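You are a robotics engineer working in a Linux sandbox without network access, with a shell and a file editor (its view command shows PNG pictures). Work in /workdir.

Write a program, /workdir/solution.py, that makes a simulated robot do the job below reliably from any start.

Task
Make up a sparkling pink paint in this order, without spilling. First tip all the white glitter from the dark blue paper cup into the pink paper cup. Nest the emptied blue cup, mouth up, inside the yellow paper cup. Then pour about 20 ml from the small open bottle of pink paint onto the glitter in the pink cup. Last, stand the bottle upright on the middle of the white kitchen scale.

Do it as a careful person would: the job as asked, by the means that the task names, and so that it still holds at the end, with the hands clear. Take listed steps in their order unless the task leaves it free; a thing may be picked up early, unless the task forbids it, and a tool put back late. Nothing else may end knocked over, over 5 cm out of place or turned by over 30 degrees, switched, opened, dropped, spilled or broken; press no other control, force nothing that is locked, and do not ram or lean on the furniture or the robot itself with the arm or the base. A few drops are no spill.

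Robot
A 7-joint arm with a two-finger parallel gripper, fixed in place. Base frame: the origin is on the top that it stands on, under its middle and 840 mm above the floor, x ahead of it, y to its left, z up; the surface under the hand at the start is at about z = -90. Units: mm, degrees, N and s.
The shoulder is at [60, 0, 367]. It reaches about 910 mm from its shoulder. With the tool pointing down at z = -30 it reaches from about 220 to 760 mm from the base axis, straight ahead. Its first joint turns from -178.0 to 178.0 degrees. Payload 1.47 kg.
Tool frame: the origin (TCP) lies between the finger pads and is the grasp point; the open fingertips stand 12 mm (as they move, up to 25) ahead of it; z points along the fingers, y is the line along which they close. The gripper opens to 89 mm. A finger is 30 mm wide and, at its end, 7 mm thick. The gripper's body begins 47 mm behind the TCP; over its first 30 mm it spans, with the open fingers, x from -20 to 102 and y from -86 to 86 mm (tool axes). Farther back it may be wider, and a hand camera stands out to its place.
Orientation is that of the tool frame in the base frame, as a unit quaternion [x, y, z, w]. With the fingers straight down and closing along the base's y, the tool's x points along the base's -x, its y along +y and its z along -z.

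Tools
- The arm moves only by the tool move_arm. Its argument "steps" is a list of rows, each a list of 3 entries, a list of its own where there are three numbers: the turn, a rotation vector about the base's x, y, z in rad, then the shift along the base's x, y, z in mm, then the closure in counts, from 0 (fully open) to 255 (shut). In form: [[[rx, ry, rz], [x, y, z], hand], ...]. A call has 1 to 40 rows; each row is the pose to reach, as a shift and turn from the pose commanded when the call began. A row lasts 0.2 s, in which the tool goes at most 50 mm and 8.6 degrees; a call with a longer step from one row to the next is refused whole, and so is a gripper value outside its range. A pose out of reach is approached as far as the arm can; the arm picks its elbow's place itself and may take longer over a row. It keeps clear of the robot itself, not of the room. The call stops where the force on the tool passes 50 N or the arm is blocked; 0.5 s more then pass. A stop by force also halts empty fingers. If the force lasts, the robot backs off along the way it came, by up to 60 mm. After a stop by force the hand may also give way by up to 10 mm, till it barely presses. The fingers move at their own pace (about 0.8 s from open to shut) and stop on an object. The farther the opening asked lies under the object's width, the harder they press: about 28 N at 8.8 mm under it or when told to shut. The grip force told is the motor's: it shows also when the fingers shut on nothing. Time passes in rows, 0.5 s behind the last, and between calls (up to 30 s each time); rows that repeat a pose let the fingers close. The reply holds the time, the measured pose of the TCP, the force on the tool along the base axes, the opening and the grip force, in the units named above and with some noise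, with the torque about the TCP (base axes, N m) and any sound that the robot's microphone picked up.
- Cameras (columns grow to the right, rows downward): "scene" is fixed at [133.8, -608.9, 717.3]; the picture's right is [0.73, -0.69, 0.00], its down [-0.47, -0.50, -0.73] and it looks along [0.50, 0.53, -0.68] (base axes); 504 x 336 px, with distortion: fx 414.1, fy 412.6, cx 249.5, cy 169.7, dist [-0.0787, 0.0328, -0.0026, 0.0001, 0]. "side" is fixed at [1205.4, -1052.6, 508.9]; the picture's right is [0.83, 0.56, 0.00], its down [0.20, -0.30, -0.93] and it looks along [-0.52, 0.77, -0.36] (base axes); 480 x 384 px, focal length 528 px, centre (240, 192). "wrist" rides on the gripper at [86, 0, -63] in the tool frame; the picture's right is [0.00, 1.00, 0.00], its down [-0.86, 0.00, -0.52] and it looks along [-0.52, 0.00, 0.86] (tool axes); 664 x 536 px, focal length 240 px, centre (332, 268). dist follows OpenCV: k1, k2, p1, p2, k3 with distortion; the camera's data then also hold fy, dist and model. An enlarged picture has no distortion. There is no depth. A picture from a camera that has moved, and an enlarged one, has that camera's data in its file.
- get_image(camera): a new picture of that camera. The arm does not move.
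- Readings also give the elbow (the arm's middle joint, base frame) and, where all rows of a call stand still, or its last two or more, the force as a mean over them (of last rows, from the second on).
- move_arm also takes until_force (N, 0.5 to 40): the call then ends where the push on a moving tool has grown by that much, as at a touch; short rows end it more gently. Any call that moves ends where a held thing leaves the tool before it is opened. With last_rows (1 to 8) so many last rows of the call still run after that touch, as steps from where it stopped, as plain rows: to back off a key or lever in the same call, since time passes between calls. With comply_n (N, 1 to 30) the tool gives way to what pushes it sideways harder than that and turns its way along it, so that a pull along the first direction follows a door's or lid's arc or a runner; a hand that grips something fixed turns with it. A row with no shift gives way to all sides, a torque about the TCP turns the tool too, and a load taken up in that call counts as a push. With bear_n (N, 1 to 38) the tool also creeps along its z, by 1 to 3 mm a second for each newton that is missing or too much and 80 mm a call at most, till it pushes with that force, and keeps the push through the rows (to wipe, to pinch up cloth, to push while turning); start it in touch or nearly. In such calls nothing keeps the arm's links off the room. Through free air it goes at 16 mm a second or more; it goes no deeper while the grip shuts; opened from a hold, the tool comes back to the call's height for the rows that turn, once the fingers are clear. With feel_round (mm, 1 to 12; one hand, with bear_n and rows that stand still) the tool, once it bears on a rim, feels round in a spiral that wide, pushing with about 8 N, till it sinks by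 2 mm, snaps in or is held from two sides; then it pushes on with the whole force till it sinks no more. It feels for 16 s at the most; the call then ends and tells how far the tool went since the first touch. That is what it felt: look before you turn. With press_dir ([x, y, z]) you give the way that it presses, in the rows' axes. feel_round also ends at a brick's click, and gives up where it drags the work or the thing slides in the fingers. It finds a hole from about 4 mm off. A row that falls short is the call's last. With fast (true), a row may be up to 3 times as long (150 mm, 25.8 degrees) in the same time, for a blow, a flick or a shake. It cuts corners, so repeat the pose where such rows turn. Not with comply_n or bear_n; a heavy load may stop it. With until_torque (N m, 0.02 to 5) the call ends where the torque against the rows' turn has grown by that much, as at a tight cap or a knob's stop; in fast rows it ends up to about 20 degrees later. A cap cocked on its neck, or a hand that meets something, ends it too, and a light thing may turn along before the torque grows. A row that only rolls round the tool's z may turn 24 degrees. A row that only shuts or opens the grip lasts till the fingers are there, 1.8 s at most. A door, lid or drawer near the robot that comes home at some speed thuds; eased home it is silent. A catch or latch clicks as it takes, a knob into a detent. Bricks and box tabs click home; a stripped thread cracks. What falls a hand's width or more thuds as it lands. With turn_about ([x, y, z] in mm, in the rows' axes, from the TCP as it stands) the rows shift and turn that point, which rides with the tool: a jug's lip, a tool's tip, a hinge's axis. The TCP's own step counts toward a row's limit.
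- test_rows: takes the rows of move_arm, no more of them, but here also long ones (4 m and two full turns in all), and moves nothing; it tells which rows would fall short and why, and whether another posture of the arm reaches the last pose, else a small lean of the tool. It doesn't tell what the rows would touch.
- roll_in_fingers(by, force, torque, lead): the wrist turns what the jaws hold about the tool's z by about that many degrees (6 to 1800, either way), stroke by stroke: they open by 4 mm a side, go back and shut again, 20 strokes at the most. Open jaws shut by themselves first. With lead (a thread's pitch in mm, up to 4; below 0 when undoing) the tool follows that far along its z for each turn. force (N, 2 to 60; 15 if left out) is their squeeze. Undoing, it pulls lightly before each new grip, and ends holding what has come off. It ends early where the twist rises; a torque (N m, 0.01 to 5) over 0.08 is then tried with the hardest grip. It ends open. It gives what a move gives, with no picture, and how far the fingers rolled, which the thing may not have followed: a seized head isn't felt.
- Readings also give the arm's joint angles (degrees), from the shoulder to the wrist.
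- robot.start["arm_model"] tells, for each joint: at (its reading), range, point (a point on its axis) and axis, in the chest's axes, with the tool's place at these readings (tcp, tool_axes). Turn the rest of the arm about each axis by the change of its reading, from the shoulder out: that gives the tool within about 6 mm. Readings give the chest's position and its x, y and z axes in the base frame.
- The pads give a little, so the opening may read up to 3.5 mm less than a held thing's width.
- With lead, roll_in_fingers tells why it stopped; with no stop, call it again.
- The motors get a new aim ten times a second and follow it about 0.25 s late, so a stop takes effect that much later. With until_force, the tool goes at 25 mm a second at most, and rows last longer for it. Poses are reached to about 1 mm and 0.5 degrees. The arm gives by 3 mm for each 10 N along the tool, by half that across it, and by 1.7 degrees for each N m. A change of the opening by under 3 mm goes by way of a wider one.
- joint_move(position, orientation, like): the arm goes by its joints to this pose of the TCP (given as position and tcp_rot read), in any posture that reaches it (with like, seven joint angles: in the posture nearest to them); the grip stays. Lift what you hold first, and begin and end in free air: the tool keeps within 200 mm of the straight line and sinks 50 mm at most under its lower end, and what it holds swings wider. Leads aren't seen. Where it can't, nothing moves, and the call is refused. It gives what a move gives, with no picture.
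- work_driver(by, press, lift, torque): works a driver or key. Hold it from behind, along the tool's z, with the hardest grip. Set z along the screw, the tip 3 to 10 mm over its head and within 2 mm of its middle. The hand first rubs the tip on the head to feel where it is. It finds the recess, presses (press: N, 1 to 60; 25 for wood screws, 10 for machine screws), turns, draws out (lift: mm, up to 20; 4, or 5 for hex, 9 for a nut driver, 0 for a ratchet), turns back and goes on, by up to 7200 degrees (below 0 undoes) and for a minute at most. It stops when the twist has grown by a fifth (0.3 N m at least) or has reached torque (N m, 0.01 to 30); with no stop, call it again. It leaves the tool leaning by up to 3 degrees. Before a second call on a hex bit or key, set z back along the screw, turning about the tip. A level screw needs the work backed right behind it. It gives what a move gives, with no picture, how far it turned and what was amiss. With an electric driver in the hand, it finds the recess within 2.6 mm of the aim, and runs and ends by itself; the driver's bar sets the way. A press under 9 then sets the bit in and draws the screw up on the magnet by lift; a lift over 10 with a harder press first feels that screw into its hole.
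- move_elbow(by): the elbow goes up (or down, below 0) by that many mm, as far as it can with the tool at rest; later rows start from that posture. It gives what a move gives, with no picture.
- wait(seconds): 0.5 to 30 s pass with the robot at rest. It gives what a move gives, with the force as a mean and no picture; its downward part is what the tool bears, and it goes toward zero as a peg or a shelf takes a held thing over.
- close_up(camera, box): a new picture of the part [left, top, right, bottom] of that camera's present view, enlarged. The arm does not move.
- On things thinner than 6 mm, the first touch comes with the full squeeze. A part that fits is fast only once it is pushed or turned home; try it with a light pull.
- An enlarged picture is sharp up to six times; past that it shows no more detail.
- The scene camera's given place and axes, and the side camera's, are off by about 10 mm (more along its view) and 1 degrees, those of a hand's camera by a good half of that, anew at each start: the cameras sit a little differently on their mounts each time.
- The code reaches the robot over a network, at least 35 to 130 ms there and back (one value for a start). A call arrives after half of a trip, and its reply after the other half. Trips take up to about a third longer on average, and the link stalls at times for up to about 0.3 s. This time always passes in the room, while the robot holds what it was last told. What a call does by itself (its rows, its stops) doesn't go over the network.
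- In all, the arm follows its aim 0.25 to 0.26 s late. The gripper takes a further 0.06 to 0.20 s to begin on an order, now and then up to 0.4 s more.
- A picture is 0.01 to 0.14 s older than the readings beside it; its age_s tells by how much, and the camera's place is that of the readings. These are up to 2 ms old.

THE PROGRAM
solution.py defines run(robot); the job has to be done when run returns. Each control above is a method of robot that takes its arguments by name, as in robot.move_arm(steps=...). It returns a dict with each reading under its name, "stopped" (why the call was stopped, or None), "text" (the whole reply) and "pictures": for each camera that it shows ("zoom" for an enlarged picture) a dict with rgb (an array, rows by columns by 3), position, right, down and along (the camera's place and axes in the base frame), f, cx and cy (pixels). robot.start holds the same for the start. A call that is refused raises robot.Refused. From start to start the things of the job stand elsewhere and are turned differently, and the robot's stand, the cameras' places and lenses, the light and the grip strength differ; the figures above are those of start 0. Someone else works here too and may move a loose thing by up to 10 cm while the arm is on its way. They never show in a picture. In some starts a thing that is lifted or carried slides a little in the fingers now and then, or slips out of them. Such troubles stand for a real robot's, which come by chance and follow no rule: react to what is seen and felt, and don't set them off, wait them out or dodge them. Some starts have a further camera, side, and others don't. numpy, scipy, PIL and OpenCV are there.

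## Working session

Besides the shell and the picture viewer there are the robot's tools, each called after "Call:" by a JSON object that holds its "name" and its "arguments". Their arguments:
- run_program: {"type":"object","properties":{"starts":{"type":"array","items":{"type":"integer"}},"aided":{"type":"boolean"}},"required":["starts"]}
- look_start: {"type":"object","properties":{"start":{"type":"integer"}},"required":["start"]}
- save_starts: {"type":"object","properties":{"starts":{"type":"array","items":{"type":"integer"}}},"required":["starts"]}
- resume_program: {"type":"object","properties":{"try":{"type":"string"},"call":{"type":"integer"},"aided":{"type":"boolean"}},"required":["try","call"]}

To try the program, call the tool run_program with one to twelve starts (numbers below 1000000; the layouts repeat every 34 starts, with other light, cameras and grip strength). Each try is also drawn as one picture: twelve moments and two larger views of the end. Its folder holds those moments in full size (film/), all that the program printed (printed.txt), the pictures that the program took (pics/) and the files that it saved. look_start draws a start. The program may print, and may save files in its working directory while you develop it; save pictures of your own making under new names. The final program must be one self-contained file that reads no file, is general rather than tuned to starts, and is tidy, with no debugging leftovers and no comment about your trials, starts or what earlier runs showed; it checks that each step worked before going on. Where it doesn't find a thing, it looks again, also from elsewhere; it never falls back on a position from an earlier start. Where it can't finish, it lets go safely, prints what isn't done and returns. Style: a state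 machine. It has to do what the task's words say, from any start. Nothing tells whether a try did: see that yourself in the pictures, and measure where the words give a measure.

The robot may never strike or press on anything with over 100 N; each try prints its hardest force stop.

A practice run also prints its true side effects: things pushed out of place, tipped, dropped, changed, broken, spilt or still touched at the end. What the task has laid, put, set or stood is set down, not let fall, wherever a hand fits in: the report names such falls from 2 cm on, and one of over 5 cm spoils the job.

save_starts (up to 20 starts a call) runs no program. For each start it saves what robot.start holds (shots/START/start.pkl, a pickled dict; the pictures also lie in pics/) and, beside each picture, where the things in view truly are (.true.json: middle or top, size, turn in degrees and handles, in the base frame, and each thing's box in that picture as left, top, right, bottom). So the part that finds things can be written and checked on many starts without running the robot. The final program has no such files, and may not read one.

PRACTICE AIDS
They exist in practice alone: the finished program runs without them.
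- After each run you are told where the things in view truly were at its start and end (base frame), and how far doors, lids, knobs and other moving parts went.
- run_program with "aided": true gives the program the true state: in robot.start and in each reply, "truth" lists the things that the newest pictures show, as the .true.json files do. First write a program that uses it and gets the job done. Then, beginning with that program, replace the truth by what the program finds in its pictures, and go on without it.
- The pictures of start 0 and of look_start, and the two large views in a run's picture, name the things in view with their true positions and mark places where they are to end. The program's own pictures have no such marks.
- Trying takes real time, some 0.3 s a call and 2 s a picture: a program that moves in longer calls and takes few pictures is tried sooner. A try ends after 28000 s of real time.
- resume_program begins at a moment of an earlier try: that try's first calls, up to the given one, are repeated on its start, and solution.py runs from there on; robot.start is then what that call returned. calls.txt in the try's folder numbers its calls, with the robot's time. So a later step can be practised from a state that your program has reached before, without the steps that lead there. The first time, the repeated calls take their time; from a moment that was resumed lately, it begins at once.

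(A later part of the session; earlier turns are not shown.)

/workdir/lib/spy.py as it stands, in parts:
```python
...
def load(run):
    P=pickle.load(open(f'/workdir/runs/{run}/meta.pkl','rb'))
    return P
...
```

```bash
cd /workdir; cat src/15_room.py src/20_arm.py src/30_routes.py
```

```text
# ----------------------------------------------------------------------------- what is known of the room

@dataclass
class Thing:
    """A thing on the table, as an upright cylinder."""
    foot: np.ndarray
    radius: float
    height: float

    @property
    def top(self):
        return self.foot + self.height * UP


class Room:
    """The table and the standing things, as the hand camera last saw them."""

    def __init__(self, robot):
        self.robot, self.mount = robot, np.zeros(6)
        self.table_z, self.table, self.things = TABLE_Z, None, {}
        self.views = {"scene": View(robot.start["pictures"]["scene"])}

    @property
    def middle(self):
        return np.mean([thing.foot for thing in self.things.values()], 0)

    def view(self):
        self.views["wrist"] = View(self.robot.get_image(camera="wrist")["pictures"]["wrist"], self.mount)
        return self.views["wrist"]

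    def enlarged(self, centre, half, camera="wrist"):
        """An enlarged view of what lies within `half` of a point, from where the camera last looked."""
        view = self.views[camera]
        size = np.array(view.rgb.shape[1::-1])
        span = np.minimum(size * half / view.pixel_size(centre) / size[1], size / 2)
        middle = np.clip(view.project(centre), span, size - span)
        box = [int(round(edge)) for edge in (*(middle - span), *(middle + span))]
        picture = self.robot.close_up(camera=camera, box=box)["pictures"]["zoom"]
        return View(picture, self.mount if camera == "wrist" else np.zeros(6))

    def find(self, view, name, centre, half, foot_z):
        """A thing in a square round `centre`, or None. The scale's foot is under its pan's middle."""
        if name in CUPS:
            rim = find_cups(view, centre, half, foot_z + RIM_HEIGHT).get(name)
            return rim and Thing(at_height(rim.centre, foot_z), CUP_RADIUS, CUP_HEIGHT)
        if name == "bottle":
            place = find_bottle(view, centre, half, foot_z)
            return None if place is None else Thing(at_height(place, foot_z), BOTTLE_RADIUS, BOTTLE_HEIGHT)
        scale = find_scale(view, centre, half, foot_z + SCALE_HEIGHT)
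        return None if scale is None else Thing(at_height(scale, foot_z) + PAN_OFFSET * level(scale[2] + 90.0),
                                                SCALE_SIZE[1] / 2 + PAN_OFFSET, SCALE_HEIGHT)

    def discover(self, view):
        """Searches the whole view for the things that are not known yet, and for the table."""
        for name in NAMES:
            thing = self.things.get(name) or self.find(view, name, view.place, SEARCH_RANGE, self.table_z)
            if thing:
                self.things[name] = thing

    def shift(self, view, name):
        """Looks for a known thing round its last place. Tells how far from there it is seen, or None."""
        before = self.things[name].foot
        half = max(MOVE_RANGE, 0.6 * np.linalg.norm(view.place - before))
        thing = self.find(view, name, before, half, before[2])
        if thing is None:
            return None
        self.things[name] = thing
        return float(np.linalg.norm(thing.foot - before))

    def update(self, view):
        """The shifts of all known things."""
        return {name: self.shift(view, name) for name in self.things}

    def glance(self, name):
        """A cup as the fixed camera sees it, or None. That place is only fit to compare with another such."""
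        cup = self.things[name]
        return self.find(self.enlarged(cup.top, MOVE_RANGE, "scene"), name, cup.foot, MOVE_RANGE, cup.foot[2])

    def measure_table(self, views):
        feet = np.array([thing.foot for thing in self.things.values()])
        tables = [astuple(table) for table in (find_table(view, feet, self.table_z) for view in views) if table]
        self.table = Table(*np.median(tables, 0)) if tables else None

    def calibrate(self, views):
        """Corrects the camera's mount and the table's height from the cups' rims in several views."""
        rims = [item for view in views
                for item in find_cups(view, self.middle, SEARCH_RANGE, self.table_z + RIM_HEIGHT).items()]
        self.mount, self.table_z = calibrate(rims, self.table_z)
        for thing in self.things.values():
            thing.foot[2] = self.table_z
        for view in views:
            view.set_mount(self.mount)



# ----------------------------------------------------------------------------- the arm

class Trouble(Exception):
    """A step cannot go on as planned."""


class NotFound(Trouble):
    """A thing was looked for from several places, in vain."""


class Arm:
    """The robot's arm and hand. `aim` is the pose last commanded, `pose` the one last measured."""

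    def __init__(self, robot):
        self.robot, self.closure = robot, OPEN
        self.note(robot.start)
        self.aim = self.pose

    def note(self, reading):
        self.pose = pose(reading["position"], Rotation.from_quat(reading["tcp_rot"]).as_matrix())
        self.joints = np.radians(reading["joint angles"])
        self.width, self.squeeze = reading["grip_width"], reading["grasp_force"]

    def arrive(self, reply, aim):
        """Takes in the reply to a motion. Tells whether it ended at a touch that was asked for."""
        self.note(reply)
        stop = reply["stopped"]
        if np.any(difference(aim, self.pose) > (6.0, 4.0)):
            stop = stop or "the arm fell short of its aim"
        self.aim = self.pose if stop else aim
        if stop and "as was asked" not in stop:
            raise Trouble(stop)
        return bool(stop)

    def rows(self, poses):
        return [[rotation_vector(to[:3, :3] @ self.aim[:3, :3].T).tolist(), (to[:3, 3] - self.aim[:3, 3]).tolist(),
                 self.closure] for to in poses]

    def can_follow(self, route):
        """Whether the robot itself finds a route within its reach."""
        rows = self.rows(along_route(self.aim, route, 70.0, 20.0)[:MAX_ROWS])
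        return "every row is in reach" in self.robot.test_rows(steps=rows)["text"]

    def run(self, poses, **options):
        """Goes through the poses, a row each. Tells whether it ended at a touch that was asked for."""
        for first in range(0, len(poses), MAX_ROWS):
            part = poses[first:first + MAX_ROWS]
            if self.arrive(self.robot.move_arm(steps=self.rows(part), **options), part[-1]):
                return True
        return False

    def move(self, route, step=45.0, turn=8.0, **options):
        return self.run(along_route(self.aim, route, step, turn), **options)

    def wait(self, seconds):
        self.note(self.robot.wait(seconds=seconds))

    def set_fingers(self, closure):
        self.closure = closure
        self.run([self.aim])

    def grip(self, closure):
        """Closes the fingers till they rest. On soft paper they hunt for a while, and may tell of a loss."""
        with suppress(Trouble):
            self.set_fingers(closure)
        widths = [self.width]
        while len(widths) < 3 or (np.ptp(widths[-3:]) > 0.45 and len(widths) < 12):
            self.wait(0.5)
            widths.append(self.width)

    def straighten(self, to):
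        """Goes to a pose by the joints, ending with the elbow up and the wrist untwisted."""
        self.arrive(self.robot.joint_move(position=to[:3, 3].tolist(),
                                          orientation=Rotation.from_matrix(to[:3, :3]).as_quat().tolist(),
                                          like=[bearing(to[:3, 3]), 0.0, 0.0, 100.0, 0.0, 50.0, 0.0]), to)


class Kinematics:
    """The arm's model, worked for many postures at once."""

    def __init__(self, start):
        model = start["arm_model"]
        chest = pose(start["chest position"], np.transpose(start["chest axes"]))
        self.rest, self.limits = np.radians(model["at"]), np.radians(model["range"])
        self.tool = chest @ pose(model["tcp"], np.transpose(model["tool_axes"]))
        self.lines = np.zeros((7, 4, 2))       # a point on each joint's axis, and its direction
        self.lines[:, :3, 0], self.lines[:, 3, 0] = placed(chest, model["point"]), 1.0
        self.lines[:, :3, 1] = unit(model["axis"]) @ chest[:3, :3].T
        self.twists = np.zeros((7, 4, 4))
        for twist, (point, axis) in zip(self.twists, np.swapaxes(self.lines[:, :3], 1, 2)):
            twist[:3, :3], twist[:3, 3] = np.cross(np.eye(3), axis), np.cross(point, axis)

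    def forward(self, joints):
        """The tool's poses, and the points and axes of the joints."""
        angles = (joints - self.rest).T[..., None, None]
        twists = self.twists[:, None]
        turns = np.eye(4) + np.sin(angles) * twists + (1 - np.cos(angles)) * (twists @ twists)
        frames = np.stack(list(itertools.accumulate(turns, np.matmul)), 1)
        lines = frames[:, :, :3] @ self.lines
        return frames[:, -1] @ self.tool, lines[..., 0], lines[..., 1]

    def follow(self, joints, path):
        """For each pose of a path: the joints that reach it by the least turning, their lines, the miss."""
        lever, steps = 300.0, []
        for target in path:
            for final in (False, False, False, True):
                tool, points, axes = self.forward(joints)
                miss = np.concatenate([target[:, :3, 3] - tool[:, :3, 3], lever * rotation_vector(
                    target[:, :3, :3] @ np.swapaxes(tool[:, :3, :3], 1, 2))], 1)
                if final:
                    steps.append((joints, points, axes, np.linalg.norm(miss, axis=1)))
                    break
                effect = np.concatenate([np.cross(axes, tool[:, None, :3, 3] - points), lever * axes], 2)
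                push = np.linalg.solve(np.swapaxes(effect, 1, 2) @ effect + 25.0 * np.eye(6), miss[..., None])
                joints = joints + np.clip((effect @ push)[..., 0], -0.3, 0.3)
        return map(np.array, zip(*steps))


# ----------------------------------------------------------------------------- choosing motions

def hand_spheres(width):
    """Spheres (x, y, z, radius) in the tool frame that cover the hand at an opening."""
    tip, pad = np.interp(width, [30.0, 51.0, 89.0], [25.0, 22.5, 12.0]), width / 2
    side = [(11, pad + 3.5, tip - 4, 5.5), (-11, pad + 3.5, tip - 4, 5.5), (11, pad + 3.5, tip - 28, 5.5),
            (-11, pad + 3.5, tip - 28, 5.5), (0, pad + 8, tip - 24, 11), (0, pad + 13, tip - 45, 16),
            (0, 43 + 0.27 * width, -65, 20), (0, 20, -100, 42)]
    middle = [(92, 0, -73, 26), (60, 0, -110, 25), (0, 0, -150, 48), (0, 0, -200, 46), (0, 0, -250, 46)]
    return np.array(side + [(x, -y, z, r) for x, y, z, r in side] + middle)


def distance_outside(*gaps):
    """The distance from the corner between faces, given the gaps to each face."""
    gaps = np.stack(np.broadcast_arrays(*gaps))
    return np.linalg.norm(np.maximum(gaps, 0), axis=0) + np.minimum(gaps.max(0), 0)


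class Planner:
    """Rates routes by how well the arm can follow them and how clear it stays of the room."""

    def __init__(self, arm, room):
        self.arm, self.room, self.kinematics = arm, room, Kinematics(arm.robot.start)

    def clearance(self, points, carried, spared):
        """The distance from points to the nearest obstacle. The table is none to those that are carried."""
        room, heights = self.room, points[..., 2]
        distance = np.where(carried, np.inf, heights - room.table_z)
        if room.table:
            ahead, left = points @ level(room.table.heading), points @ level(room.table.heading + 90.0)
            distance = np.minimum(distance, room.table.left + WALL_GAP - left)
            distance = np.minimum(distance, distance_outside(ahead - room.table.near + STAND_GAP, heights - STAND_TOP))
        obstacles = [thing for name, thing in room.things.items() if name not in spared]
        for thing in obstacles + [Thing(at_height(SHOULDER, 0.0), *size) for size in ROBOT_BASE]:
            radial = np.linalg.norm(points[..., :2] - thing.foot[:2], axis=-1)
            distance = np.minimum(distance, distance_outside(radial - thing.radius, heights - thing.top[2]))
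        return distance

    def simulate(self, routes, width, load, spared):
        """For each route: the spheres' least clearances and radii, and the joints and misses on the way."""
        routes = np.swapaxes(np.array(routes), 0, 1)
        path = np.array(along_route(np.broadcast_to(self.arm.aim, routes[0].shape), routes, 50.0, 13.0))
        joints, links, axes, miss = self.kinematics.follow(np.tile(self.arm.joints, (path.shape[1], 1)), path)
        spheres = np.array([*hand_spheres(width), *[(*point, 0.0) for point in load]])
        elbow, wrist, forearm, across = links[:, :, 3], links[:, :, 5], axes[:, :, 4], axes[:, :, 5]
        arm = [wrist + 25 * across, wrist - 55 * across, wrist - 55 * across - 90 * forearm, wrist - 200 * forearm, elbow]
        points = np.concatenate([placed(path, spheres[:, :3]), np.stack(arm, 2)], 2)
        radii = np.r_[spheres[:, 3], 46.0, 46.0, 50.0, 55.0, 100.0]
        return (self.clearance(points, radii == 0.0, spared) - radii).min(0), radii, np.degrees(joints), miss

    def costs(self, options, width, load=(), spared=()):
        """The cost of each option (dislike, route, ...); infinite where it is out of reach or hits."""
        clearance, radii, joints, miss = self.simulate([option[1] for option in options], width, load, spared)
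        tightness = np.maximum(1 - clearance / np.where(radii > 12.0, 30.0, 14.0), 0).max(1)
        low, high = np.degrees(self.kinematics.limits.T)
        slack = np.minimum(joints - low, high - joints).min((0, 2))
        speed = np.abs(np.diff(joints, axis=0, prepend=joints[:1])).max((0, 2))
        cost = 10.0 * tightness ** 2 + 5.0 * np.maximum(1 - slack / 15.0, 0) ** 2 + np.maximum(speed / 20.0 - 1, 0)
        possible = (clearance.min(1) > 2.0) & (slack > 2.0) & (miss.max(0) < 2.0)
        return np.where(possible, cost + [option[0] for option in options], np.inf)



# ----------------------------------------------------------------------------- routes

@dataclass(frozen=True)
class Vessel:
    """How a vessel is shaped, gripped, seen in the hand and poured from."""
    name: str
    outline: tuple         # (height, radius) from the foot to the mouth
    mouth: tuple           # half axes of the held mouth: along the fingers, across them
    flattening: float      # the share by which the fingers press it in
    play: tuple            # how far it tends to shift (x, y, z), tip (x, y) and flatten further between them
    noise: tuple           # a smaller slide than this is not believed
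    mouth_rings: tuple
    body_rings: tuple
    grasp_height: float
    opening: int           # the closure with which the hand comes at it
    open_width: float
    closure: int
    dry_tilt: float        # nothing runs out up to this tilt
    last_tilt: float
    lip_offset: float      # how far past the receiving cup's middle the lip is held
    lip_heights: tuple     # tilts, and the lip's heights over the receiving cup's rim

    @property
    def height(self):
        return self.outline[-1][0]

    def at(self, foot):
        return Thing(foot, max(radius for _, radius in self.outline), self.height)


CUP = Vessel(
    name="blue", outline=((0.0, 22.5), (35.0, 27.0), (CUP_HEIGHT, CUP_RADIUS)), mouth=(32.5, 28.5),
    flattening=0.1, play=(5.0, 2.0, 1.5, 4.0, 8.0, 0.04), noise=(3.0, 3.0, 7.0, 3.0, 2.5),
    mouth_rings=(Ring(RIM_HEIGHT, RIM_RADIUS - 0.7, "redness", -0.15),),
    body_rings=(Ring(FLOOR_HEIGHT, FLOOR_RADIUS, "redness", 0.15),),
    grasp_height=64.0, opening=OPEN, open_width=89.0, closure=105, dry_tilt=75.0, last_tilt=130.0,
    lip_offset=-8.0, lip_heights=((0, 45, 70, 90, 110, 120, 130), (100, 72, 42, 26, 20, 26, 38)))
BOTTLE = Vessel(
    name="bottle", outline=((0.0, 17.0), (35.0, 17.0), (65.0, 17.0), (BOTTLE_HEIGHT, NECK_RADIUS)), mouth=(10.0, 10.0),
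    flattening=0.0, play=(5.0, 2.0, 2.5, 0.1, 8.0, 0.001), noise=(3.0, 3.0, 4.0, 3.0, 2.5),
    mouth_rings=(Ring(BOTTLE_HEIGHT, 9.35, "redness", -0.08), Ring(87.5, NECK_RADIUS, "chroma", 12.0)),
    body_rings=(Ring(67.0, 16.75, "chroma", 12.0, (-np.inf, 5.0)),      # the shoulder, then two edges of the label
                Ring(54.3, 15.8, "chroma", 12.0, (8.0, np.inf)), Ring(28.7, 15.7, "chroma", -12.0, (12.0, np.inf))),
    grasp_height=48.0, opening=80, open_width=61.0, closure=200, dry_tilt=READY_TILT, last_tilt=100.0,
    lip_offset=3.0, lip_heights=((0, 45, 70, 90, 105), (125, 82, 50, 34, 28)))


@dataclass
class Hold:
    """A vessel in the hand: `grip` is the tool's pose in the vessel's frame, `first` what it was at the grasp."""
    vessel: Vessel
    grip: np.ndarray
    first: np.ndarray = None

    @classmethod
    def planned(cls, vessel, pitch, short=0.0):
        return cls(vessel, pose([-short, 0.0, vessel.grasp_height], tool_axes(0.0, pitch)))

    @property
    def pitch(self):
        """The fingers' pitch while the vessel is upright."""
        return angle_between(self.grip[:3, 2], UP) - 90.0

    @property
    def loose(self):
        """Whether the vessel has slid so far that it may be lost."""
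        return bool(np.any(difference(self.first, self.grip) > SLIDE_LIMIT))

    @property
    def width(self):
        return 2 * np.interp(self.vessel.grasp_height - 25.0, *zip(*self.vessel.outline))

    @property
    def load(self):
        """Points on the vessel, in the tool frame."""
        rings = [radius * level(np.arange(0.0, 360.0, 45.0)) + height * UP for height, radius in self.vessel.outline]
        return placed(np.linalg.inv(self.grip), np.concatenate(rings))

    @property
    def nesting_rise(self):
        """How near the held cup can sink to the foot of another before the fingers touch its rim."""
        return max(CUP_HEIGHT + 1.5 - placed(self.grip, FINGER_CORNERS)[:, 2].min(), NESTED_RISE)

    def frame(self, tool):
        """The vessel's pose for a pose of the tool."""
        return tool @ np.linalg.inv(self.grip)

    def upright(self, foot, heading):
        """The tool's pose that stands the vessel on a point."""
        return standing(foot, heading) @ self.grip

    def tipped(self, target, heading, side, swing, lift, tilts):
        """The tool's poses that tilt the vessel toward its `side`, the lip staying over the target.

        The fingers end at `heading` and begin `swing` off it; for that the vessel also turns about
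        the vertical, but only while it is tilted too little to pour.
        """
        vessel, spout, tilts = self.vessel, level(side), np.asarray(tilts, float)
        hinge = np.radians(np.cross(UP, spout))
        last_yaw = heading - azimuth_of(rotation(vessel.last_tilt * hinge) @ self.grip[:3, 2])
        yaw = np.interp(tilts, [0.0, vessel.dry_tilt], [heading + swing, last_yaw])
        axes = yawed(yaw) @ rotation(tilts[:, None] * hinge)
        stretch = np.r_[vessel.mouth, 0.0]
        lip = stretch * unit(stretch * spout) + vessel.height * UP
        height = np.interp(tilts, *vessel.lip_heights) + lift
        lips = target + vessel.lip_offset * level(side + yaw) + height[:, None] * UP
        return list(pose(lips - axes @ lip, axes) @ self.grip)


def headings(place):
    """(dislike, heading) for the headings from which the hand may work at a place."""
    return [((turn / 75.0) ** 2, bearing(place) + turn) for turn in np.arange(-75.0, 76.0, 15.0)]


def overhead(tool, z):
    """The pose straight above `tool` at the height z, or `tool` if that is higher."""
    return shifted(tool, max(z - tool[2, 3], 0.0) * UP)


def look_options(target, distance, turn, pitch, headroom):
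    """Poses from which the camera sees a point clear of the hand and of what it holds."""
    options = []
    for (_, heading), (side, aside), lean in itertools.product(headings(target), SIGHT_LINES, (-15.0, 0.0, 15.0)):
        axes = tool_axes(heading, pitch + lean)
        tool = pose(target - axes @ (CAMERA + distance * unit(side)), axes)
        dislike = ((heading - bearing(target) - turn) / 40.0) ** 2 + (lean / 15.0) ** 2 + aside
        options.append((dislike, [overhead(tool, target[2] + headroom)]))
    return options


def grasp_options(vessel, foot, pitch):
    """Ways to come at a standing vessel; at the end of its reach the hand stays a little short."""
    options = []
    for (dislike, heading), short in itertools.product(headings(foot), (0.0, 5.0, 10.0, 14.0, 18.0)):
        hold = Hold.planned(vessel, pitch, short)
        tool = hold.upright(foot, heading)
        route = [tool @ pose([0.0, 0.0, -APPROACH]), tool, shifted(tool, LIFT * UP)]
        options.append((dislike + (short / 6.0) ** 2, route, hold, heading))
    return options


def pour_options(hold, target):
    """Ways to tilt the held vessel over a cup's mouth."""
    options = []
    for (dislike, heading), side, swing, lift in itertools.product(
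            headings(target), (-50.0, -35.0, -20.0, 20.0, 35.0, 50.0), (0.0, 40.0), (0.0, 14.0)):
        way = (target, heading, side, swing * np.sign(side), lift)
        route = hold.tipped(*way, np.linspace(0.0, hold.vessel.last_tilt, 14))
        options.append((dislike + (lift / 10.0) ** 2, route, way))
    return options


def put_options(hold, foot):
    """Ways to lower the held vessel onto a point."""
    return [(dislike, [hold.upright(foot + HOVER * UP, heading), hold.upright(foot, heading)], heading)
            for dislike, heading in headings(foot)]
```

```bash
cd /workdir; cat src/40_job.py
```

```text
# ----------------------------------------------------------------------------- what the hand does

class Hand:
    """Looks, takes, tilts and puts. Each of these checks its own result and raises Trouble if that is amiss."""

    def __init__(self, robot):
        self.arm, self.room = Arm(robot), Room(robot)
        self.planner = Planner(self.arm, self.room)
        self.hold = None       # what is in the fingers
        self.home = None       # where that stood
        self.way = None        # how it is being tilted

    def choose(self, options, purpose, spared=()):
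        """The best of the options that stays clear of the room and that the robot can follow."""
        costs = self.planner.costs(options, self.arm.width, self.hold.load if self.hold else (), spared)
        for index in np.argsort(costs)[:20]:
            if np.isfinite(costs[index]) and self.arm.can_follow(options[index][1]):
                return options[index][1:]
        raise Trouble(f"there is no clear way to {purpose}")

    def rise(self):
        top = overhead(self.arm.aim, self.room.table_z + 180.0)
        if top[2, 3] > self.arm.aim[2, 3] + 5.0:
            self.arm.move([top], step=25.0)

    def reset_posture(self):
        """Untwists the arm, high over the middle of the things."""
        heading = bearing(self.room.middle)
        tool = pose(at_height(SHOULDER + 560.0 * level(heading), 170.0), tool_axes(heading, 45.0))
        route = [pose(tool[:3, 3], self.arm.aim[:3, :3])]
        self.arm.move(route if self.arm.can_follow(route) else [overhead(self.arm.aim, tool[2, 3])])
        self.arm.straighten(tool)

    def look(self, thing, distance, turn=0.0, pitch=None):
        """A view of a thing's top; what is held stays about upright unless a pitch is given."""
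        pitch = pitch or (self.hold.pitch if self.hold else 55.0)
        distance += 1.5 * (thing.radius - CUP_RADIUS)
        route, = self.choose(look_options(thing.top, distance, turn, pitch, 100.0 if self.hold else 55.0), "look")
        self.arm.move(route)
        return self.check_hold(must_see=False) if self.hold else self.room.view()

    def locate(self, name, swing=0.0, pitch=None):
        """Finds a thing from close by. If it is not seen, looks again from farther off and from the sides."""
        for distance, turn in VIEWPOINTS:
            shift = self.room.update(self.look(self.room.things[name], distance, swing + turn, pitch))[name]
            if shift is not None and shift < 40.0 and distance < NEAR:
                return self.room.things[name]
        raise NotFound(f"{NAMES[name]} is not seen standing anywhere")

    def stays(self, name, slack):
        """Whether a thing is seen now, and no farther than `slack` from its last place."""
        shift = self.room.shift(self.room.view(), name)
        return shift is not None and shift < slack

    def check_unmoved(self, name, glance=None, must_see=False):
        """Makes sure that no camera sees a thing away from where it was. `glance` is the fixed camera's old sight."""
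        shift = self.room.shift(self.room.views["wrist"], name)
        if shift is None and glance:
            now = self.room.glance(name)
            shift = now and float(np.linalg.norm(now.foot - glance.foot))
        if shift is None and must_see:
            raise Trouble(f"{NAMES[name]} is out of sight")
        if shift is not None and shift > 10.0:
            raise Trouble(f"{NAMES[name]} has moved by {shift:.0f} mm")

    def check_hold(self, must_see=True):
        """Takes a view, makes sure by it that the vessel is still in the hand, and allows for a slide."""
        view, hold, frame = self.room.view(), self.hold, self.hold.frame(self.arm.pose)
        slide = find_slide(view, frame, hold.vessel)
        if slide is None and self.arm.squeeze < HOLD_FORCE:
            self.let_go(at_height(frame[:3, 3], self.room.table_z))
            raise Trouble(f"{NAMES[hold.vessel.name]} is not in the hand")
        if slide is None and must_see:
            raise Trouble(f"it is not clear how {NAMES[hold.vessel.name]} sits in the hand")
        if slide is not None and np.any(np.abs(slide) / hold.vessel.noise > (1.5 if self.way else 1.0)):
            self.hold = replace(hold, grip=np.linalg.inv(slid(frame, hold.vessel, slide)) @ self.arm.pose)
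        return view

    def best_pitch(self, vessel, goal):
        """The fingers' pitch that suits the grasp, the pour and the putting down on `goal` alike."""
        things, costs = self.room.things, {}
        for pitch in PITCHES:
            hold, name = Hold.planned(vessel, pitch), vessel.name
            place = things[goal].foot + (hold.nesting_rise if vessel is CUP else SCALE_HEIGHT) * UP
            stations = ((grasp_options(vessel, things[name].foot, pitch), vessel.open_width, (), [name]),
                        (pour_options(hold, things["pink"].top), hold.width, hold.load, [name]),
                        (put_options(hold, place), hold.width, hold.load, [name, goal]))
            costs[pitch] = ((pitch - 42.0) / 15.0) ** 2 + sum(
                min(self.planner.costs(*station).min(), limit) for station, limit in zip(stations, (np.inf, 60.0, 60.0)))
        return min(costs, key=costs.get)

    def surround(self, vessel, goal):
        """Brings the open fingers round a standing vessel, and tells their heading."""
        name, arm = vessel.name, self.arm
        for _ in range(4):
            options = grasp_options(vessel, self.locate(name).foot, self.best_pitch(vessel, goal))
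            (near, *_), hold, heading = self.choose(options, f"take {NAMES[name]}", [name])
            arm.move([near], step=30.0)
            if self.stays(name, 10.0):
                arm.move([hold.upright(self.room.things[name].foot, heading)], step=15.0)
                if self.stays(name, 6.0):
                    return heading
                arm.move([near], step=20.0)
        raise Trouble(f"{NAMES[name]} does not stay between the fingers")

    def take(self, vessel, goal):
        """Grips a vessel that is to end on `goal`, and lifts it."""
        arm = self.arm
        self.reset_posture()
        arm.set_fingers(vessel.opening)
        heading = self.surround(vessel, goal)
        self.home = self.room.things[vessel.name]
        aside = (self.home.foot - arm.pose[:3, 3]) @ arm.pose[:3, 1]
        arm.move([shifted(arm.aim, aside * arm.pose[:3, 1])])
        arm.grip(vessel.closure)
        grip = np.linalg.inv(standing(self.home.foot, heading)) @ arm.pose
        self.hold = Hold(vessel, grip, first=grip)
        del self.room.things[vessel.name]
        arm.move([shifted(arm.aim, LIFT * UP)], step=8.0)
        self.check_hold()

    def tilt(self, to, step=5.0):
        """Tilts the held vessel along the chosen way."""
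        now = angle_between(self.hold.frame(self.arm.aim)[:3, 2], UP)
        self.arm.move(self.hold.tipped(*self.way, np.linspace(now, to, int(abs(to - now) / step) + 2)))

    def begin_pour(self, must_see):
        """Tilts the held vessel over the pink cup, short of pouring, and makes sure of both once more."""
        pink, glance = self.locate("pink"), self.room.glance("pink")
        if self.hold.loose:
            raise Trouble(f"{NAMES[self.hold.vessel.name]} has slid far in the fingers")
        route, way = self.choose(pour_options(self.hold, pink.top), "pour")
        self.arm.move(route[:1], step=35.0)
        self.way = way
        self.tilt(READY_TILT)
        self.check_hold(must_see=False)
        self.check_unmoved("pink", glance, must_see)
        self.room.things["pink"] = pink
        self.choose([(0.0, self.hold.tipped(*way, np.linspace(READY_TILT, self.hold.vessel.last_tilt, 8)))], "pour")
        self.tilt(READY_TILT)

    def end_pour(self):
        if self.way:
            self.tilt(0.0)
            self.way = None

    def hover(self, foot, support):
        """Carries the held vessel over a point, and tells the heading from which it is to be put there."""
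        (above, _), heading = self.choose(put_options(self.hold, foot), "put it down", [support])
        self.arm.move([above], step=35.0)
        self.check_hold(must_see=False)
        return heading

    def lower(self, foot, heading, gap, overshoot):
        """Lowers the held vessel, by touch from `gap` over a point to `overshoot` under it; tells its height then."""
        self.arm.move([self.hold.upright(foot + rise * UP, heading) for rise in (HOVER, gap)], step=20.0)
        self.check_hold(must_see=False)
        self.arm.move([self.hold.upright(foot + gap * UP, heading)], step=10.0, turn=4.0)
        self.arm.move([self.hold.upright(foot - overshoot * UP, heading)], step=3.0, until_force=TOUCH_FORCE)
        return self.hold.frame(self.arm.pose)[2, 3] - foot[2]

    def let_go(self, foot):
        """Opens the fingers; the vessel is then taken to stand at `foot`."""
        vessel, self.hold, self.way = self.hold.vessel, None, None
        self.room.things[vessel.name] = vessel.at(foot)
        self.arm.set_fingers(vessel.opening)

    def set_down(self, foot):
        """Stands whatever is held on a free spot."""
        if self.hold:
            self.room.update(self.look(self.hold.vessel.at(foot), NEAR))
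            if self.lower(foot, self.hover(foot, "scale"), gap=25.0, overshoot=8.0) > 18.0:
                raise Trouble("something is in the way")
            self.let_go(foot)
            self.rise()


# ----------------------------------------------------------------------------- the job

class State(Enum):
    SURVEY = auto()
    TAKE_CUP = auto()
    TIP_GLITTER = auto()
    CHECK_GLITTER = auto()
    NEST_CUP = auto()
    CHECK_NEST = auto()
    TAKE_BOTTLE = auto()
    CHECK_PAINT = auto()
    POUR_PAINT = auto()
    STAND_BOTTLE = auto()
    CHECK_BOTTLE = auto()
    RECOVER = auto()
    GIVE_UP = auto()
    DONE = auto()


GOALS = {State.TIP_GLITTER: "tip the glitter into the pink cup",
         State.NEST_CUP: "nest the blue cup in the yellow cup",
         State.POUR_PAINT: "pour about 20 ml of paint onto the glitter",
         State.STAND_BOTTLE: "stand the bottle on the middle of the scale"}
RESUME = {State.TIP_GLITTER: State.TAKE_CUP, State.CHECK_GLITTER: State.TAKE_CUP, State.NEST_CUP: State.TAKE_CUP,
          State.CHECK_PAINT: State.TAKE_BOTTLE, State.POUR_PAINT: State.TAKE_BOTTLE,
          State.STAND_BOTTLE: State.TAKE_BOTTLE}       # after trouble; any other state is simply run again


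class Job:
    """The state machine. Each state is the method of its name, which returns the next state."""

    def __init__(self, robot):
        self.hand = Hand(robot)
        self.arm, self.room = self.hand.arm, self.hand.room
        self.mishaps = (Trouble, robot.Refused, ValueError)
        self.visits, self.troubles, self.interrupted = Counter(), Counter(), None
        self.reached = set()
        self.tippings, self.pours, self.paint = 0, 0, 0.0

    def run(self):
        state = State.SURVEY
        while state is not State.DONE:
            self.visits[state] += 1
            if self.visits[state] > MAX_VISITS:
                state = State.GIVE_UP
            try:
                state = getattr(self, state.name.lower())()
            except self.mishaps as mishap:
                print(f"{state.name}: {mishap}")
                self.troubles[state] += 1
                self.interrupted = self.interrupted if state is State.RECOVER else state
                state = State.RECOVER
        undone = [text for goal, text in GOALS.items() if goal not in self.reached]
        print("Not done: " + "; ".join(undone) + "." if undone else "The job is done.")

    def survey(self):
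        """Finds the things and the table from above, and calibrates the hand camera on the cups."""
        arm, room = self.arm, self.room
        views = [room.view()]
        room.discover(views[0])
        hints = [arm.pose[:3, 3], room.views["scene"].cast(room.views["scene"].centre, TABLE_Z)]
        for count, (swing, turn, pitch, reach, z) in enumerate(OVERVIEWS):
            feet = [thing.foot for thing in room.things.values()]
            heading = bearing(np.mean(feet if len(feet) > 1 else feet + hints, 0)) + swing
            tool = pose(at_height(SHOULDER + reach * level(heading), z), tool_axes(heading + turn, pitch))
            if count == 0:
                arm.move([pose(tool[:3, 3], yawed(heading - bearing(arm.aim[:3, 3])) @ arm.aim[:3, :3])])
            arm.straighten(tool)
            views.append(room.view())
            room.discover(views[-1])
            if count >= 2 and len(room.things) == len(NAMES):
                break
        else:
            raise NotFound("not found: " + ", ".join(text for name, text in NAMES.items() if name not in room.things))
        room.measure_table(views)
        near = [self.hand.look(room.things[name], 170.0, *way) for name, *way in CALIBRATION_VIEWS]
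        room.calibrate(views + near)
        for view in views + near:
            room.update(view)
        room.measure_table(views)
        return State.TAKE_CUP

    def take_cup(self):
        if not self.hand.hold:
            self.hand.take(CUP, "yellow")
        if State.TIP_GLITTER in self.reached:
            return State.NEST_CUP
        return State.CHECK_GLITTER if self.tippings else State.TIP_GLITTER

    def tip_glitter(self):
        self.hand.begin_pour(must_see=not self.troubles[State.TIP_GLITTER])
        self.hand.tilt(95.0)
        self.hand.tilt(CUP.last_tilt, step=2.5)
        self.tippings += 1
        self.arm.wait(2.0 * self.tippings)
        self.hand.end_pour()
        return State.CHECK_GLITTER

    def check_glitter(self):
        """The blue cup's floor has to be bare, and the pink cup's grainy. What two tippings leave is not loose."""
        self.hand.check_hold()
        blue = self.hand.hold.frame(self.arm.pose)
        if grainy_share(self.room.enlarged(blue[:3, 3], 35.0), blue) > GLITTER_TRACE and self.tippings < 2:
            return State.TIP_GLITTER
        for swing in (0.0, 45.0, -45.0):
            pink = self.hand.locate("pink", swing, pitch=68.0)
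            if grainy_share(self.room.enlarged(pink.foot, 45.0), pose(pink.foot)) > GLITTER_TRACE:
                self.reached.add(State.TIP_GLITTER)
                return State.NEST_CUP
        print("No glitter is seen in the pink cup.")
        return State.GIVE_UP

    def nest_cup(self):
        yellow, glance = self.hand.locate("yellow"), self.room.glance("yellow")
        foot = yellow.foot + self.hand.hold.nesting_rise * UP
        heading = self.hand.hover(foot, "yellow")
        self.hand.check_unmoved("yellow", glance)
        if self.hand.lower(foot, heading, gap=48.0, overshoot=0.0) > 10.0:
            raise Trouble("the blue cup catches on the yellow one")
        self.hand.check_hold(must_see=False)
        self.hand.check_unmoved("yellow", glance)
        self.hand.let_go(yellow.foot + NESTED_RISE * UP)
        return State.CHECK_NEST

    def check_nest(self):
        """The blue cup's rim has to stand as high as only the yellow cup under it can hold it."""
        self.hand.rise()
        try:
            self.hand.locate("blue")
        except NotFound:
            self.room.things["blue"] = CUP.at(at_height(self.room.things["blue"].foot, self.room.table_z))
            print("The blue cup is not seen in the yellow one.")
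            return State.TAKE_CUP
        del self.room.things["yellow"]
        self.reached.add(State.NEST_CUP)
        return State.TAKE_BOTTLE

    def take_bottle(self):
        if not self.hand.hold:
            self.hand.take(BOTTLE, "scale")
        if State.POUR_PAINT in self.reached:
            return State.STAND_BOTTLE
        return State.CHECK_PAINT if self.pours else State.POUR_PAINT

    def pour_paint(self):
        """Swings the bottle down and up again, for as long as the missing paint takes to run out."""
        rows = next(rows for volume, rows in SWINGS if self.paint < volume)
        tilts = [min(READY_TILT + PAINT_TILT_STEP * min(row, rows - row), PAINT_TILT) for row in range(1, rows + 1)]
        self.hand.begin_pour(must_see=not self.troubles[State.POUR_PAINT])
        self.pours += 1
        self.arm.run(self.hand.hold.tipped(*self.hand.way, tilts))
        self.arm.wait(3.0)
        self.hand.end_pour()
        return State.CHECK_PAINT

    def check_paint(self):
        """Measures the paint by its level; a level that seems low is also looked at from the sides."""
        volumes = []
        for swing in (0.0, 35.0, -35.0):
            pink = self.hand.locate("pink", swing)
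            view = self.room.enlarged(pink.top - 20.0 * UP, 50.0)
            rim = fit_rim(view, pink.foot, pink.foot[2] + RIM_HEIGHT)
            volume = rim and paint_volume(view, at_height(rim.centre, pink.foot[2]))
            volumes += [] if volume is None else [volume]
            if volumes and volumes[-1] >= PAINT_RANGE[0]:
                break
        if not volumes:
            raise Trouble("the level in the pink cup is not seen")
        self.paint = max(volumes)
        print(f"The pink cup holds {self.paint:.1f} ml of paint.")
        if self.paint < PAINT_RANGE[0] and self.pours < MAX_POURS:
            return State.POUR_PAINT
        if PAINT_RANGE[0] <= self.paint <= PAINT_RANGE[1]:
            self.reached.add(State.POUR_PAINT)
        return State.STAND_BOTTLE

    def stand_bottle(self):
        pan = self.hand.locate("scale").top
        heading = self.hand.hover(pan, "scale")
        self.hand.check_unmoved("scale")
        if not -9.0 < self.hand.lower(pan, heading, gap=25.0, overshoot=12.0) < 18.0:
            raise Trouble("the bottle does not meet the scale at its height")
        self.hand.let_go(pan)
        return State.CHECK_BOTTLE

    def check_bottle(self):
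        self.hand.rise()
        miss = np.linalg.norm(self.hand.locate("bottle").foot - self.hand.locate("scale").top)
        print(f"The bottle stands {miss:.0f} mm from the middle of the pan.")
        if miss > 15.0:
            return State.TAKE_BOTTLE
        self.reached.add(State.STAND_BOTTLE)
        return State.DONE

    def recover(self):
        """Rights what is held and lifts the hand clear. A vessel that is loose or keeps failing is gripped anew."""
        hand = self.hand
        hand.end_pour()
        if hand.hold:
            hand.check_hold(must_see=False)
        hand.rise()
        if hand.hold and (hand.hold.loose or self.troubles[self.interrupted] == 3):
            hand.set_down(hand.home.foot)
        if self.room.things and not hand.hold:
            hand.reset_posture()
        return RESUME.get(self.interrupted, self.interrupted)

    def give_up(self):
        """Stands what is held where it was, or else on the scale, and leaves the hand clear."""
        hand = self.hand
        for spot in (hand.home.foot, self.room.things["scale"].top) if hand.hold else ():
            with suppress(*self.mishaps):
                hand.end_pour()
                hand.rise()
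                hand.set_down(spot)
        with suppress(*self.mishaps):
            hand.rise()
        if hand.hold:
            print(f"There is no safe place to let go of {NAMES[hand.hold.vessel.name]}.")
        return State.DONE


def run(robot):
    Job(robot).run()
```

```bash
cd /workdir; ls tools lib runs | head -300 | tr '\n' ' '; echo; cat lib/spy.py; cat tools/dev_solution.py; cat tools/summ.py
```

```text
lib: __pycache__ dev.py sol.py spy.py  runs: 003_start0 004_start6 005_start6 006_start6 007_start6 008_start0 008_start1 008_start10 008_start11 008_start13 008_start2 008_start3 008_start4 008_start5 008_start7 008_start8 008_start9 009_start0 009_start6 010_start0 011_start0 011_start5 011_start6 011_start9 012_start6 012_start9 013_start40 013_start6 014_start40 014_start6 015_start6 015_start74 016_start6 017_start40 017_start6 018_start108 018_start6 018_start74 019_start40 019_start6 019_start74 020_start1 020_start2 020_start3 020_start4 020_start7 020_start9 021_start1 021_start6 022_start1 022_start143 022_start177 022_start35 022_start41 022_start69 022_start7 022_start75 023_start1 023_start143 023_start177 023_start35 023_start41 023_start69 024_start0 024_start10 024_start11 024_start12 024_start13 024_start5 024_start6 024_start8 025_start0 026_start1 026_start14 026_start15 026_start16 026_start17 026_start18 026_start19 026_start2 026_start3 026_start4 026_start7 026_start9 027_start12 027_start17 027_start18 027_start7 028_start12 028_start17 028_start18 028_start20 028_start21 028_start22 028_start23 028_start7  tools: build.sh crop.py dev_solution.py dose_solution.py dry_solution.py exp_grip3.py grams.py mosaic.py ov2.py overview.py rect.py sheet.py summ.py t1.py t_body.py t_bot.py t_bs.py t_cal.py t_cal2.py t_crop.py t_dbg.py t_first.py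 t_geo.py t_grip.py t_hand.py t_hand2.py t_hold.py t_level.py t_level2.py t_list.py t_new.py t_oval.py t_over.py t_plan.py t_put.py t_ring.py t_slide.py t_vis.py t_why.py 
"""Dev wrapper: logs calls, truth and pictures of a run of lib/sol.py."""
import sys, pickle, traceback, time, inspect, numpy as np
from PIL import Image
import sol as S
np.set_printoptions(precision=1,suppress=True,linewidth=220)
def ctx():
    f=sys._getframe(); out=[]
    while f:
        if f.f_code.co_filename.endswith('sol.py') and f.f_code.co_name not in('run','move','view','<dictcomp>','<genexpr>'): out.append(f.f_code.co_name)
        f=f.f_back
    return '/'.join(out[::-1])
class Spy:
    def __init__(s,robot):
        s.r=robot; s.start=robot.start; s.Refused=robot.Refused; s.f=open('log.txt','w'); s.n=0; s.pics=[]; s.last=robot.start; s.truth=robot.start.get('truth'); s.job=None; s.seen={}; s.hook=None
    def log(s,*a): print(*a,file=s.f,flush=True)
    def __getattr__(s,name):
        fn=getattr(s.r,name)
        def call(**kw):
            s.n+=1; r=fn(**kw); c=ctx()
            if r.get('truth'): s.truth=r['truth']
            if name=='test_rows' and 'every row is in reach' not in r['text']: s.log(f"{s.n:3d} {c:28s} TEST",r['text'][:300])
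            if 'position' in r:
                s.last=r
                extra={k:v for k,v in r.items() if k not in('stopped','t','position','tcp_rot','wrist_force','moment','grip_width','grasp_force','joint angles','elbow','chest position','chest axes','truth','text','pictures','mean force') and not k.startswith('joints allow')}
                s.log(f"{s.n:3d} {c:28s} {name[:4]}{len(kw.get('steps',[])) or ''} t={r['t']} p={r['position']} F={r['wrist_force']} w={r['grip_width']} g={r['grasp_force']} q={np.round(r['joint angles']).astype(int).tolist()}",r['stopped'] or '',extra or '')
                s.changes()
            for cam,p in (r.get('pictures') or {}).items():
                j=s.job; h=j.hand.hold
                Image.fromarray(p['rgb']).save(f"p{s.n:03d}.png",compress_level=1); s.log(f"{s.n:3d} {c:28s} PIC {cam} {kw.get('camera')}")
                s.pics.append(dict(n=s.n,ctx=c,cam=cam,camera=kw.get('camera'),pic={k:v for k,v in p.items() if k!='rgb'},last={k:v for k,v in s.last.items() if k not in('pictures','text')},truth=s.truth,mount=j.room.mount.copy(),tz=j.room.table_z,grip=h and (h.vessel.name,h.grip.copy()),things={k:(t.foot.copy()) for k,t in j.room.things.items()}))
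            return r
        return call
    def changes(s):
        T=s.truth or []; out=[]
        for kind in('paper cup','paint bottle','kitchen scale'):
            now=[(*t['centre'],t.get('tilt',0)) for t in T if t['name']==kind]
            if now!=s.seen.get(kind): out+=[f"{kind.split()[1]}{[int(x) for x in v]}" for v in now if v not in s.seen.get(kind,[])]
            s.seen[kind]=now
        if out: s.log('        truth:',*out)
    def hold_error(s):
        h=s.job.hand.hold
        if not h or not s.truth: return ''
        fr=h.frame(s.job.arm.pose); mid=S.placed(fr,[[0,0,h.vessel.height/2]])[0]
        T=[t for t in s.truth if t['name']==('paper cup' if h.vessel.name=='blue' else 'paint bottle')]
        if not T: return ''
        t=min(T,key=lambda t:np.linalg.norm(t['centre']-mid))
        return f"HOLDERR {(t['centre']-mid)@fr[:3,:3]} tilt {t.get('tilt',0)} vs {S.angle_between(fr[:3,2],S.UP):.0f}"
def wrap(spy,cls,name,show):
    fn=getattr(cls,name)
    def w(*a,**k):
        r=fn(*a,**k)
        try: m=show(a[0],a[1:],r)
        except Exception as e: m=f'show failed {e!r}'
        if m is not None: spy.log(f'      [{name}]',m)
        return r
    setattr(cls,name,w)
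def run(robot,Job=None,setup=None):
    spy=Spy(robot); t0=time.time()
    import builtins
    def pr(*a): spy.log('PRINT',*a); builtins.print(*a)
    S.print=pr
    wrap(spy,S.Room,'update',lambda self,a,r:' '.join(f'{n}{self.things[n].foot[:2]}' for n in sorted(r) if r[n] is not None))
    wrap(spy,S.Room,'shift',lambda self,a,r:None if ctx().endswith('update') else f'{a[1]} {r and round(r,1)} {self.things[a[1]].foot}')
    wrap(spy,S.Room,'glance',lambda self,a,r:f'{a[0]} {r and r.foot[:2]} vs {self.things[a[0]].foot[:2]}')
    wrap(spy,S.Room,'discover',lambda self,a,r:' '.join(f'{n}{t.foot[:2]}' for n,t in self.things.items()))
    wrap(spy,S.Room,'measure_table',lambda self,a,r:self.table and np.array(S.astuple(self.table)))
    wrap(spy,S.Room,'calibrate',lambda self,a,r:f'{self.mount[:3]} {np.degrees(self.mount[3:])} tz {self.table_z:.1f}')
    wrap(spy,S.Planner,'costs',lambda self,a,r:None if 'best_pitch' in ctx() else f'best {r.min():.1f} of {np.isfinite(r).sum()}/{len(r)} '+' '.join(str(np.round(x[1:] if isinstance(x,tuple) else x,0)) if not isinstance(x,S.Hold) else f'short {-x.grip[0,3]:.0f}' for x in a[0][r.argmin()][2:]))
    wrap(spy,S.Hand,'best_pitch',lambda self,a,r:r)
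    wrap(spy,S.Hand,'lower',lambda self,a,r:round(r,1))
    wrap(spy,S.Hand,'check_hold',lambda self,a,r:spy.hold_error() or None)
    wrap(spy,S,'refine_slide',lambda self,a,r:f'{r[0][:5]} e{r[0][5]:.2f} shares {(r[1]*100).astype(int)}')
    wrap(spy,S,'find_slide',lambda self,a,r:f'{r}')
    wrap(spy,S,'grainy_share',lambda self,a,r:round(r,3))
    wrap(spy,S,'paint_volume',lambda self,a,r:f'{r}')
    spy.job=job=(Job or S.Job)(spy); spy.changes()
    if setup: setup(job,spy)
    try: job.run()
    except Exception as e:
        spy.log(traceback.format_exc()); print('EXC',repr(e)[:200])
    spy.log('END real %.0f s'%(time.time()-t0))
    pickle.dump(spy.pics,open('meta.pkl','wb'))
def load(run):
    P=pickle.load(open(f'/workdir/runs/{run}/meta.pkl','rb'))
    return P
def view(run,p):
    pic=dict(p['pic'],rgb=np.array(Image.open(f"/workdir/runs/{run}/p{p['n']:03d}.png")))
    return S.View(pic,p['mount'] if p['camera']=='wrist' else np.zeros(6))
import sys; sys.path.insert(0,'/workdir/lib')
import spy
def run(robot): spy.run(robot)
import sys,re,glob
for d in sorted(glob.glob(f'/workdir/runs/{sys.argv[1]}_start*'),key=lambda d:int(d.split('start')[1])):
    L=open(d+'/log.txt').read().split('\n'); out=[]; n=0; ctx=''
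    for l in L:
        m=re.match(r'\s*(\d+) (\S+)',l)
        if m: n,ctx=m.group(1),m.group(2)
        if 'HOLDERR' in l:
            v=[float(x) for x in re.findall(r'-?\d+\.?\d*',l)]
            if max(map(abs,v[:3]))>3 or abs(v[3]-v[4])>2.5: out.append(f"H{n}:{v[:3]}{v[3]:.0f}/{v[4]:.0f}")
        if '[find_slide] None' in l: out.append(f'noslide{n}')
        if '[glance]' in l and 'None' in l: out.append(f'noglance{n}{l.split()[1][0]}')
        if '[shift]' in l:
            s=l.split()[2]
            if s=='None' or float(s)>3.5: out.append(f'shift{n}:{l.split()[1]}={s}')
        if '[grainy' in l: out.append('g'+l.split()[1])
        if '[paint_vol' in l: out.append('ml'+l.split()[1][:4])
        if '[lower]' in l: out.append('low'+l.split()[1])
        if '[costs]' in l and (l.split()[2]=='inf' or float(l.split()[2])>2.5): out.append(f'cost{n}:{l.split()[2]}')
        if '[best_pitch]' in l: out.append('P'+l.split()[1][:2])
        if 'heard' in l: out.append(f'HEARD{n}'+l.split("'heard':")[1][:12])
        if ' TEST ' in l: out.append(f'TEST{n}')
        elif 'out of reach' in l: out.append(f'REACH{n}')
        if 'left the tool' in l and 'grip' not in l and 'PRINT' not in l: out.append(f'LEFT{n}')
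        if l.startswith('PRINT') and not re.search('holds|stands|is done',l): out.append(f'<{n} {l[6:70]}>')
        if 'Traceback' in l: out.append('TRACEBACK')
        if l.startswith('END'): out.append(l[9:])
    print(d.split('/')[-1],*out)
```

```bash
cd /workdir; ls shots | tr '\n' ' '; echo; cat lib/dev.py | head -60; cat tools/t_put.py; python3 - <<'E'
import sys; sys.path.insert(0,'lib')
import spy,json
P=spy.load('028_start23')
print([t for t in P[3]['truth'] if 'scale' in t['name']])
E
```

```text
0 1 10 11 12 13 14 15 16 17 18 19 2 20 21 22 23 3 4 5 6 7 8 9 
import numpy as np, math, pickle
from scipy.spatial.transform import Rotation as Ro
from PIL import Image
np.set_printoptions(precision=2,suppress=True,linewidth=200)
Z=np.array([0,0,1.])
def unit(v): v=np.asarray(v,float); return v/np.linalg.norm(v)
def rot(v): return Ro.from_rotvec(v).as_matrix()
def rv(R): return Ro.from_matrix(R).as_rotvec()
def tool(az,pitch,roll=0):
    "az: heading (deg), pitch below the horizontal; camera on top"
    a,p=math.radians(az),math.radians(pitch)
    z=np.array([math.cos(a)*math.cos(p),math.sin(a)*math.cos(p),-math.sin(p)])
    x=np.array([math.cos(a)*math.sin(p),math.sin(a)*math.sin(p),math.cos(p)])
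    R=np.column_stack([x,np.cross(z,x),z])
    return R@rot([0,0,math.radians(roll)])
class Bot:
    def __init__(s,robot):
        s.r=robot; s.last=robot.start; s.hand=0; s.n=0
        s.p=np.array(robot.start['position']); s.R=Ro.from_quat(robot.start['tcp_rot']).as_matrix()
        if robot.start['grip_width']<85: s.hand=255
    def meas(s): return np.array(s.last['position']),Ro.from_quat(s.last['tcp_rot']).as_matrix()
    def say(s,tag=''):
        r=s.last; p,R=s.meas()
        print(f"{tag:12s} t={r['t']} p={r['position']} err={np.round(p-s.p,1)} aerr={np.degrees(np.linalg.norm(rv(R@s.R.T))):.1f} F={r['wrist_force']} w={r['grip_width']} gf={r['grasp_force']} q={r['joint angles']} {r['stopped'] or ''} {r.get('sound','')}")
    def poses(s,poses,hand=None,**kw):
        if hand is not None: s.hand=hand
        for i in range(0,len(poses),40):
            ch=poses[i:i+40]
            rows=[[rv(R@s.R.T).tolist(),(p-s.p).tolist(),int(s.hand)] for p,R in ch]
            s.last=s.r.move_arm(steps=rows,**kw)
            if s.last['stopped']:
                s.p,s.R=s.meas(); print('STOP',s.last['stopped']); break
            s.p,s.R=ch[-1]
        return s.last
    def go(s,p,R=None,v=30,w=6,hand=None,**kw):
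        p=np.array(p,float); R=s.R if R is None else R
        d=rv(R@s.R.T); n=max(1,int(np.ceil(max(np.linalg.norm(p-s.p)/v,np.degrees(np.linalg.norm(d))/w))))
        return s.poses([(s.p+(p-s.p)*k/n,rot(d*k/n)@s.R) for k in range(1,n+1)],hand,**kw)
    def grip(s,h,n=1): return s.poses([(s.p,s.R)]*n,h)
    def jm(s,p,R,like=None):
        kw={} if like is None else {'like':list(map(float,like))}
        s.last=s.r.joint_move(position=list(map(float,p)),orientation=Ro.from_matrix(R).as_quat().tolist(),**kw); s.p=np.array(p,float); s.R=R
    def wait(s,t): s.last=s.r.wait(seconds=t); return s.last
    def pic(s,cam,name=None):
        r=s.r.get_image(camera=cam); p=r['pictures'][cam]
        if name: Image.fromarray(p['rgb']).save(name+'.png'); pickle.dump((p,s.last),open(name+'.pkl','wb'))
        s.truth=r.get('truth'); return p
    def zoom(s,cam,pt,mm,name):
        c=s.r.start['pictures'].get(cam) or CAMS[cam]
        if cam=='wrist':
            p,R=s.meas(); c=dict(position=p+R@[86,0,-63],right=R@[0,1,0],down=R@[-.856,0,-.517],along=R@[-.517,0,.856],f=240.4,cx=332,cy=268); W,H=664,536
        else: H,W=c['rgb'].shape[:2]
        d=np.array(pt)-c['position']; z=d@c['along']; u=c['cx']+c['f']*(d@c['right'])/z; v=c['cy']+c['f']*(d@c['down'])/z; h=mm*c['f']/z
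        box=[int(max(0,u-h*W/H)),int(max(0,v-h)),int(min(W,u+h*W/H)),int(min(H,v+h))]
        try: r=s.r.close_up(camera=cam,box=box)
        except s.r.Refused as e: print('refused',e); return
        p=r['pictures']['zoom']; Image.fromarray(p['rgb']).save(name+'.png'); pickle.dump((p,s.last),open(name+'.pkl','wb')); s.truth=r.get('truth'); return p
    def things(s):
        for t in s.last.get('truth') or s.truth or []:
            if t['name'] in('paper cup','paint bottle'): print('      ',{k:v for k,v in t.items() if k not in('size','box')})
import sys,re; sys.path.insert(0,'/workdir/lib')
import pickle, numpy as np, sol as S, spy
from types import SimpleNamespace as NS
np.set_printoptions(precision=0,suppress=True,linewidth=220)
names=['tipU','tipL','padU','padL','brk','link','knuck','body']; names=names+[n+'-' for n in names]+['cam','cambr','fl1','fl2','fl3']
def setup(run,n):
    P=spy.load(run); p=[p for p in P if p['n']==n][0]; nx=[q for q in P if q['n']>n][0]
    st=pickle.load(open('shots/0/start.pkl','rb')); robot=NS(start=st); arm=S.Arm(robot); room=S.Room(robot)
    arm.note(p['last']); arm.aim=arm.pose; room.table_z=p['tz']
    room.table=S.Table(*map(float,re.findall(r'\[measure_table\] \[(.*)\]',open(f'runs/{run}/log.txt').read())[-1].split()))
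    for k,f in nx['things'].items(): room.things[k]=S.Thing(f,*{'bottle':(17,88),'scale':(128,18)}.get(k,(32.3,71)))
    hold=p['grip'] and S.Hold(S.BOTTLE if p['grip'][0]=='bottle' else S.CUP,p['grip'][1])
    return arm,room,S.Planner(arm,room),hold
if __name__=='__main__':
    arm,room,P,hold=setup(sys.argv[1],int(sys.argv[2])); print(room.table,np.degrees(P.kinematics.limits.T))
    O=S.put_options(hold,room.things['scale'].top)
    c,r,j,m=P.simulate([o[1] for o in O],arm.width,hold.load,['scale']); N=names+['load']*len(hold.load)+['w+','w-','fa1','fa2','elbow']
    for k,o in enumerate(O): print(round(o[2]),N[c[k].argmin()],round(c[k].min()),j[-1,k],j[:,k].min(0),j[:,k].max(0),round(m[:,k].max(),1))
[{'name': 'kitchen scale pan', 'top': [257.0, 320.0, -72.0], 'size': [146.0, 140.0], 'yaw': 45.0}, {'name': 'kitchen scale tare button', 'centre': [369.0, 286.0, -71.0], 'handles': [[369.0, 286.0, -69.0]], 'moves': 'slides', 'axis': [0.0, 0.0, -1.0], 'now': -0.0, 'shut_open': [0.0, 2.0]}, {'name': 'kitchen scale', 'centre': [269.0, 308.0, -81.0], 'size': [170.0, 220.0, 18.0], 'yaw': 45.0, 'tilt': 0, 'foot_top_z': [-90.0, -72.0]}]
```

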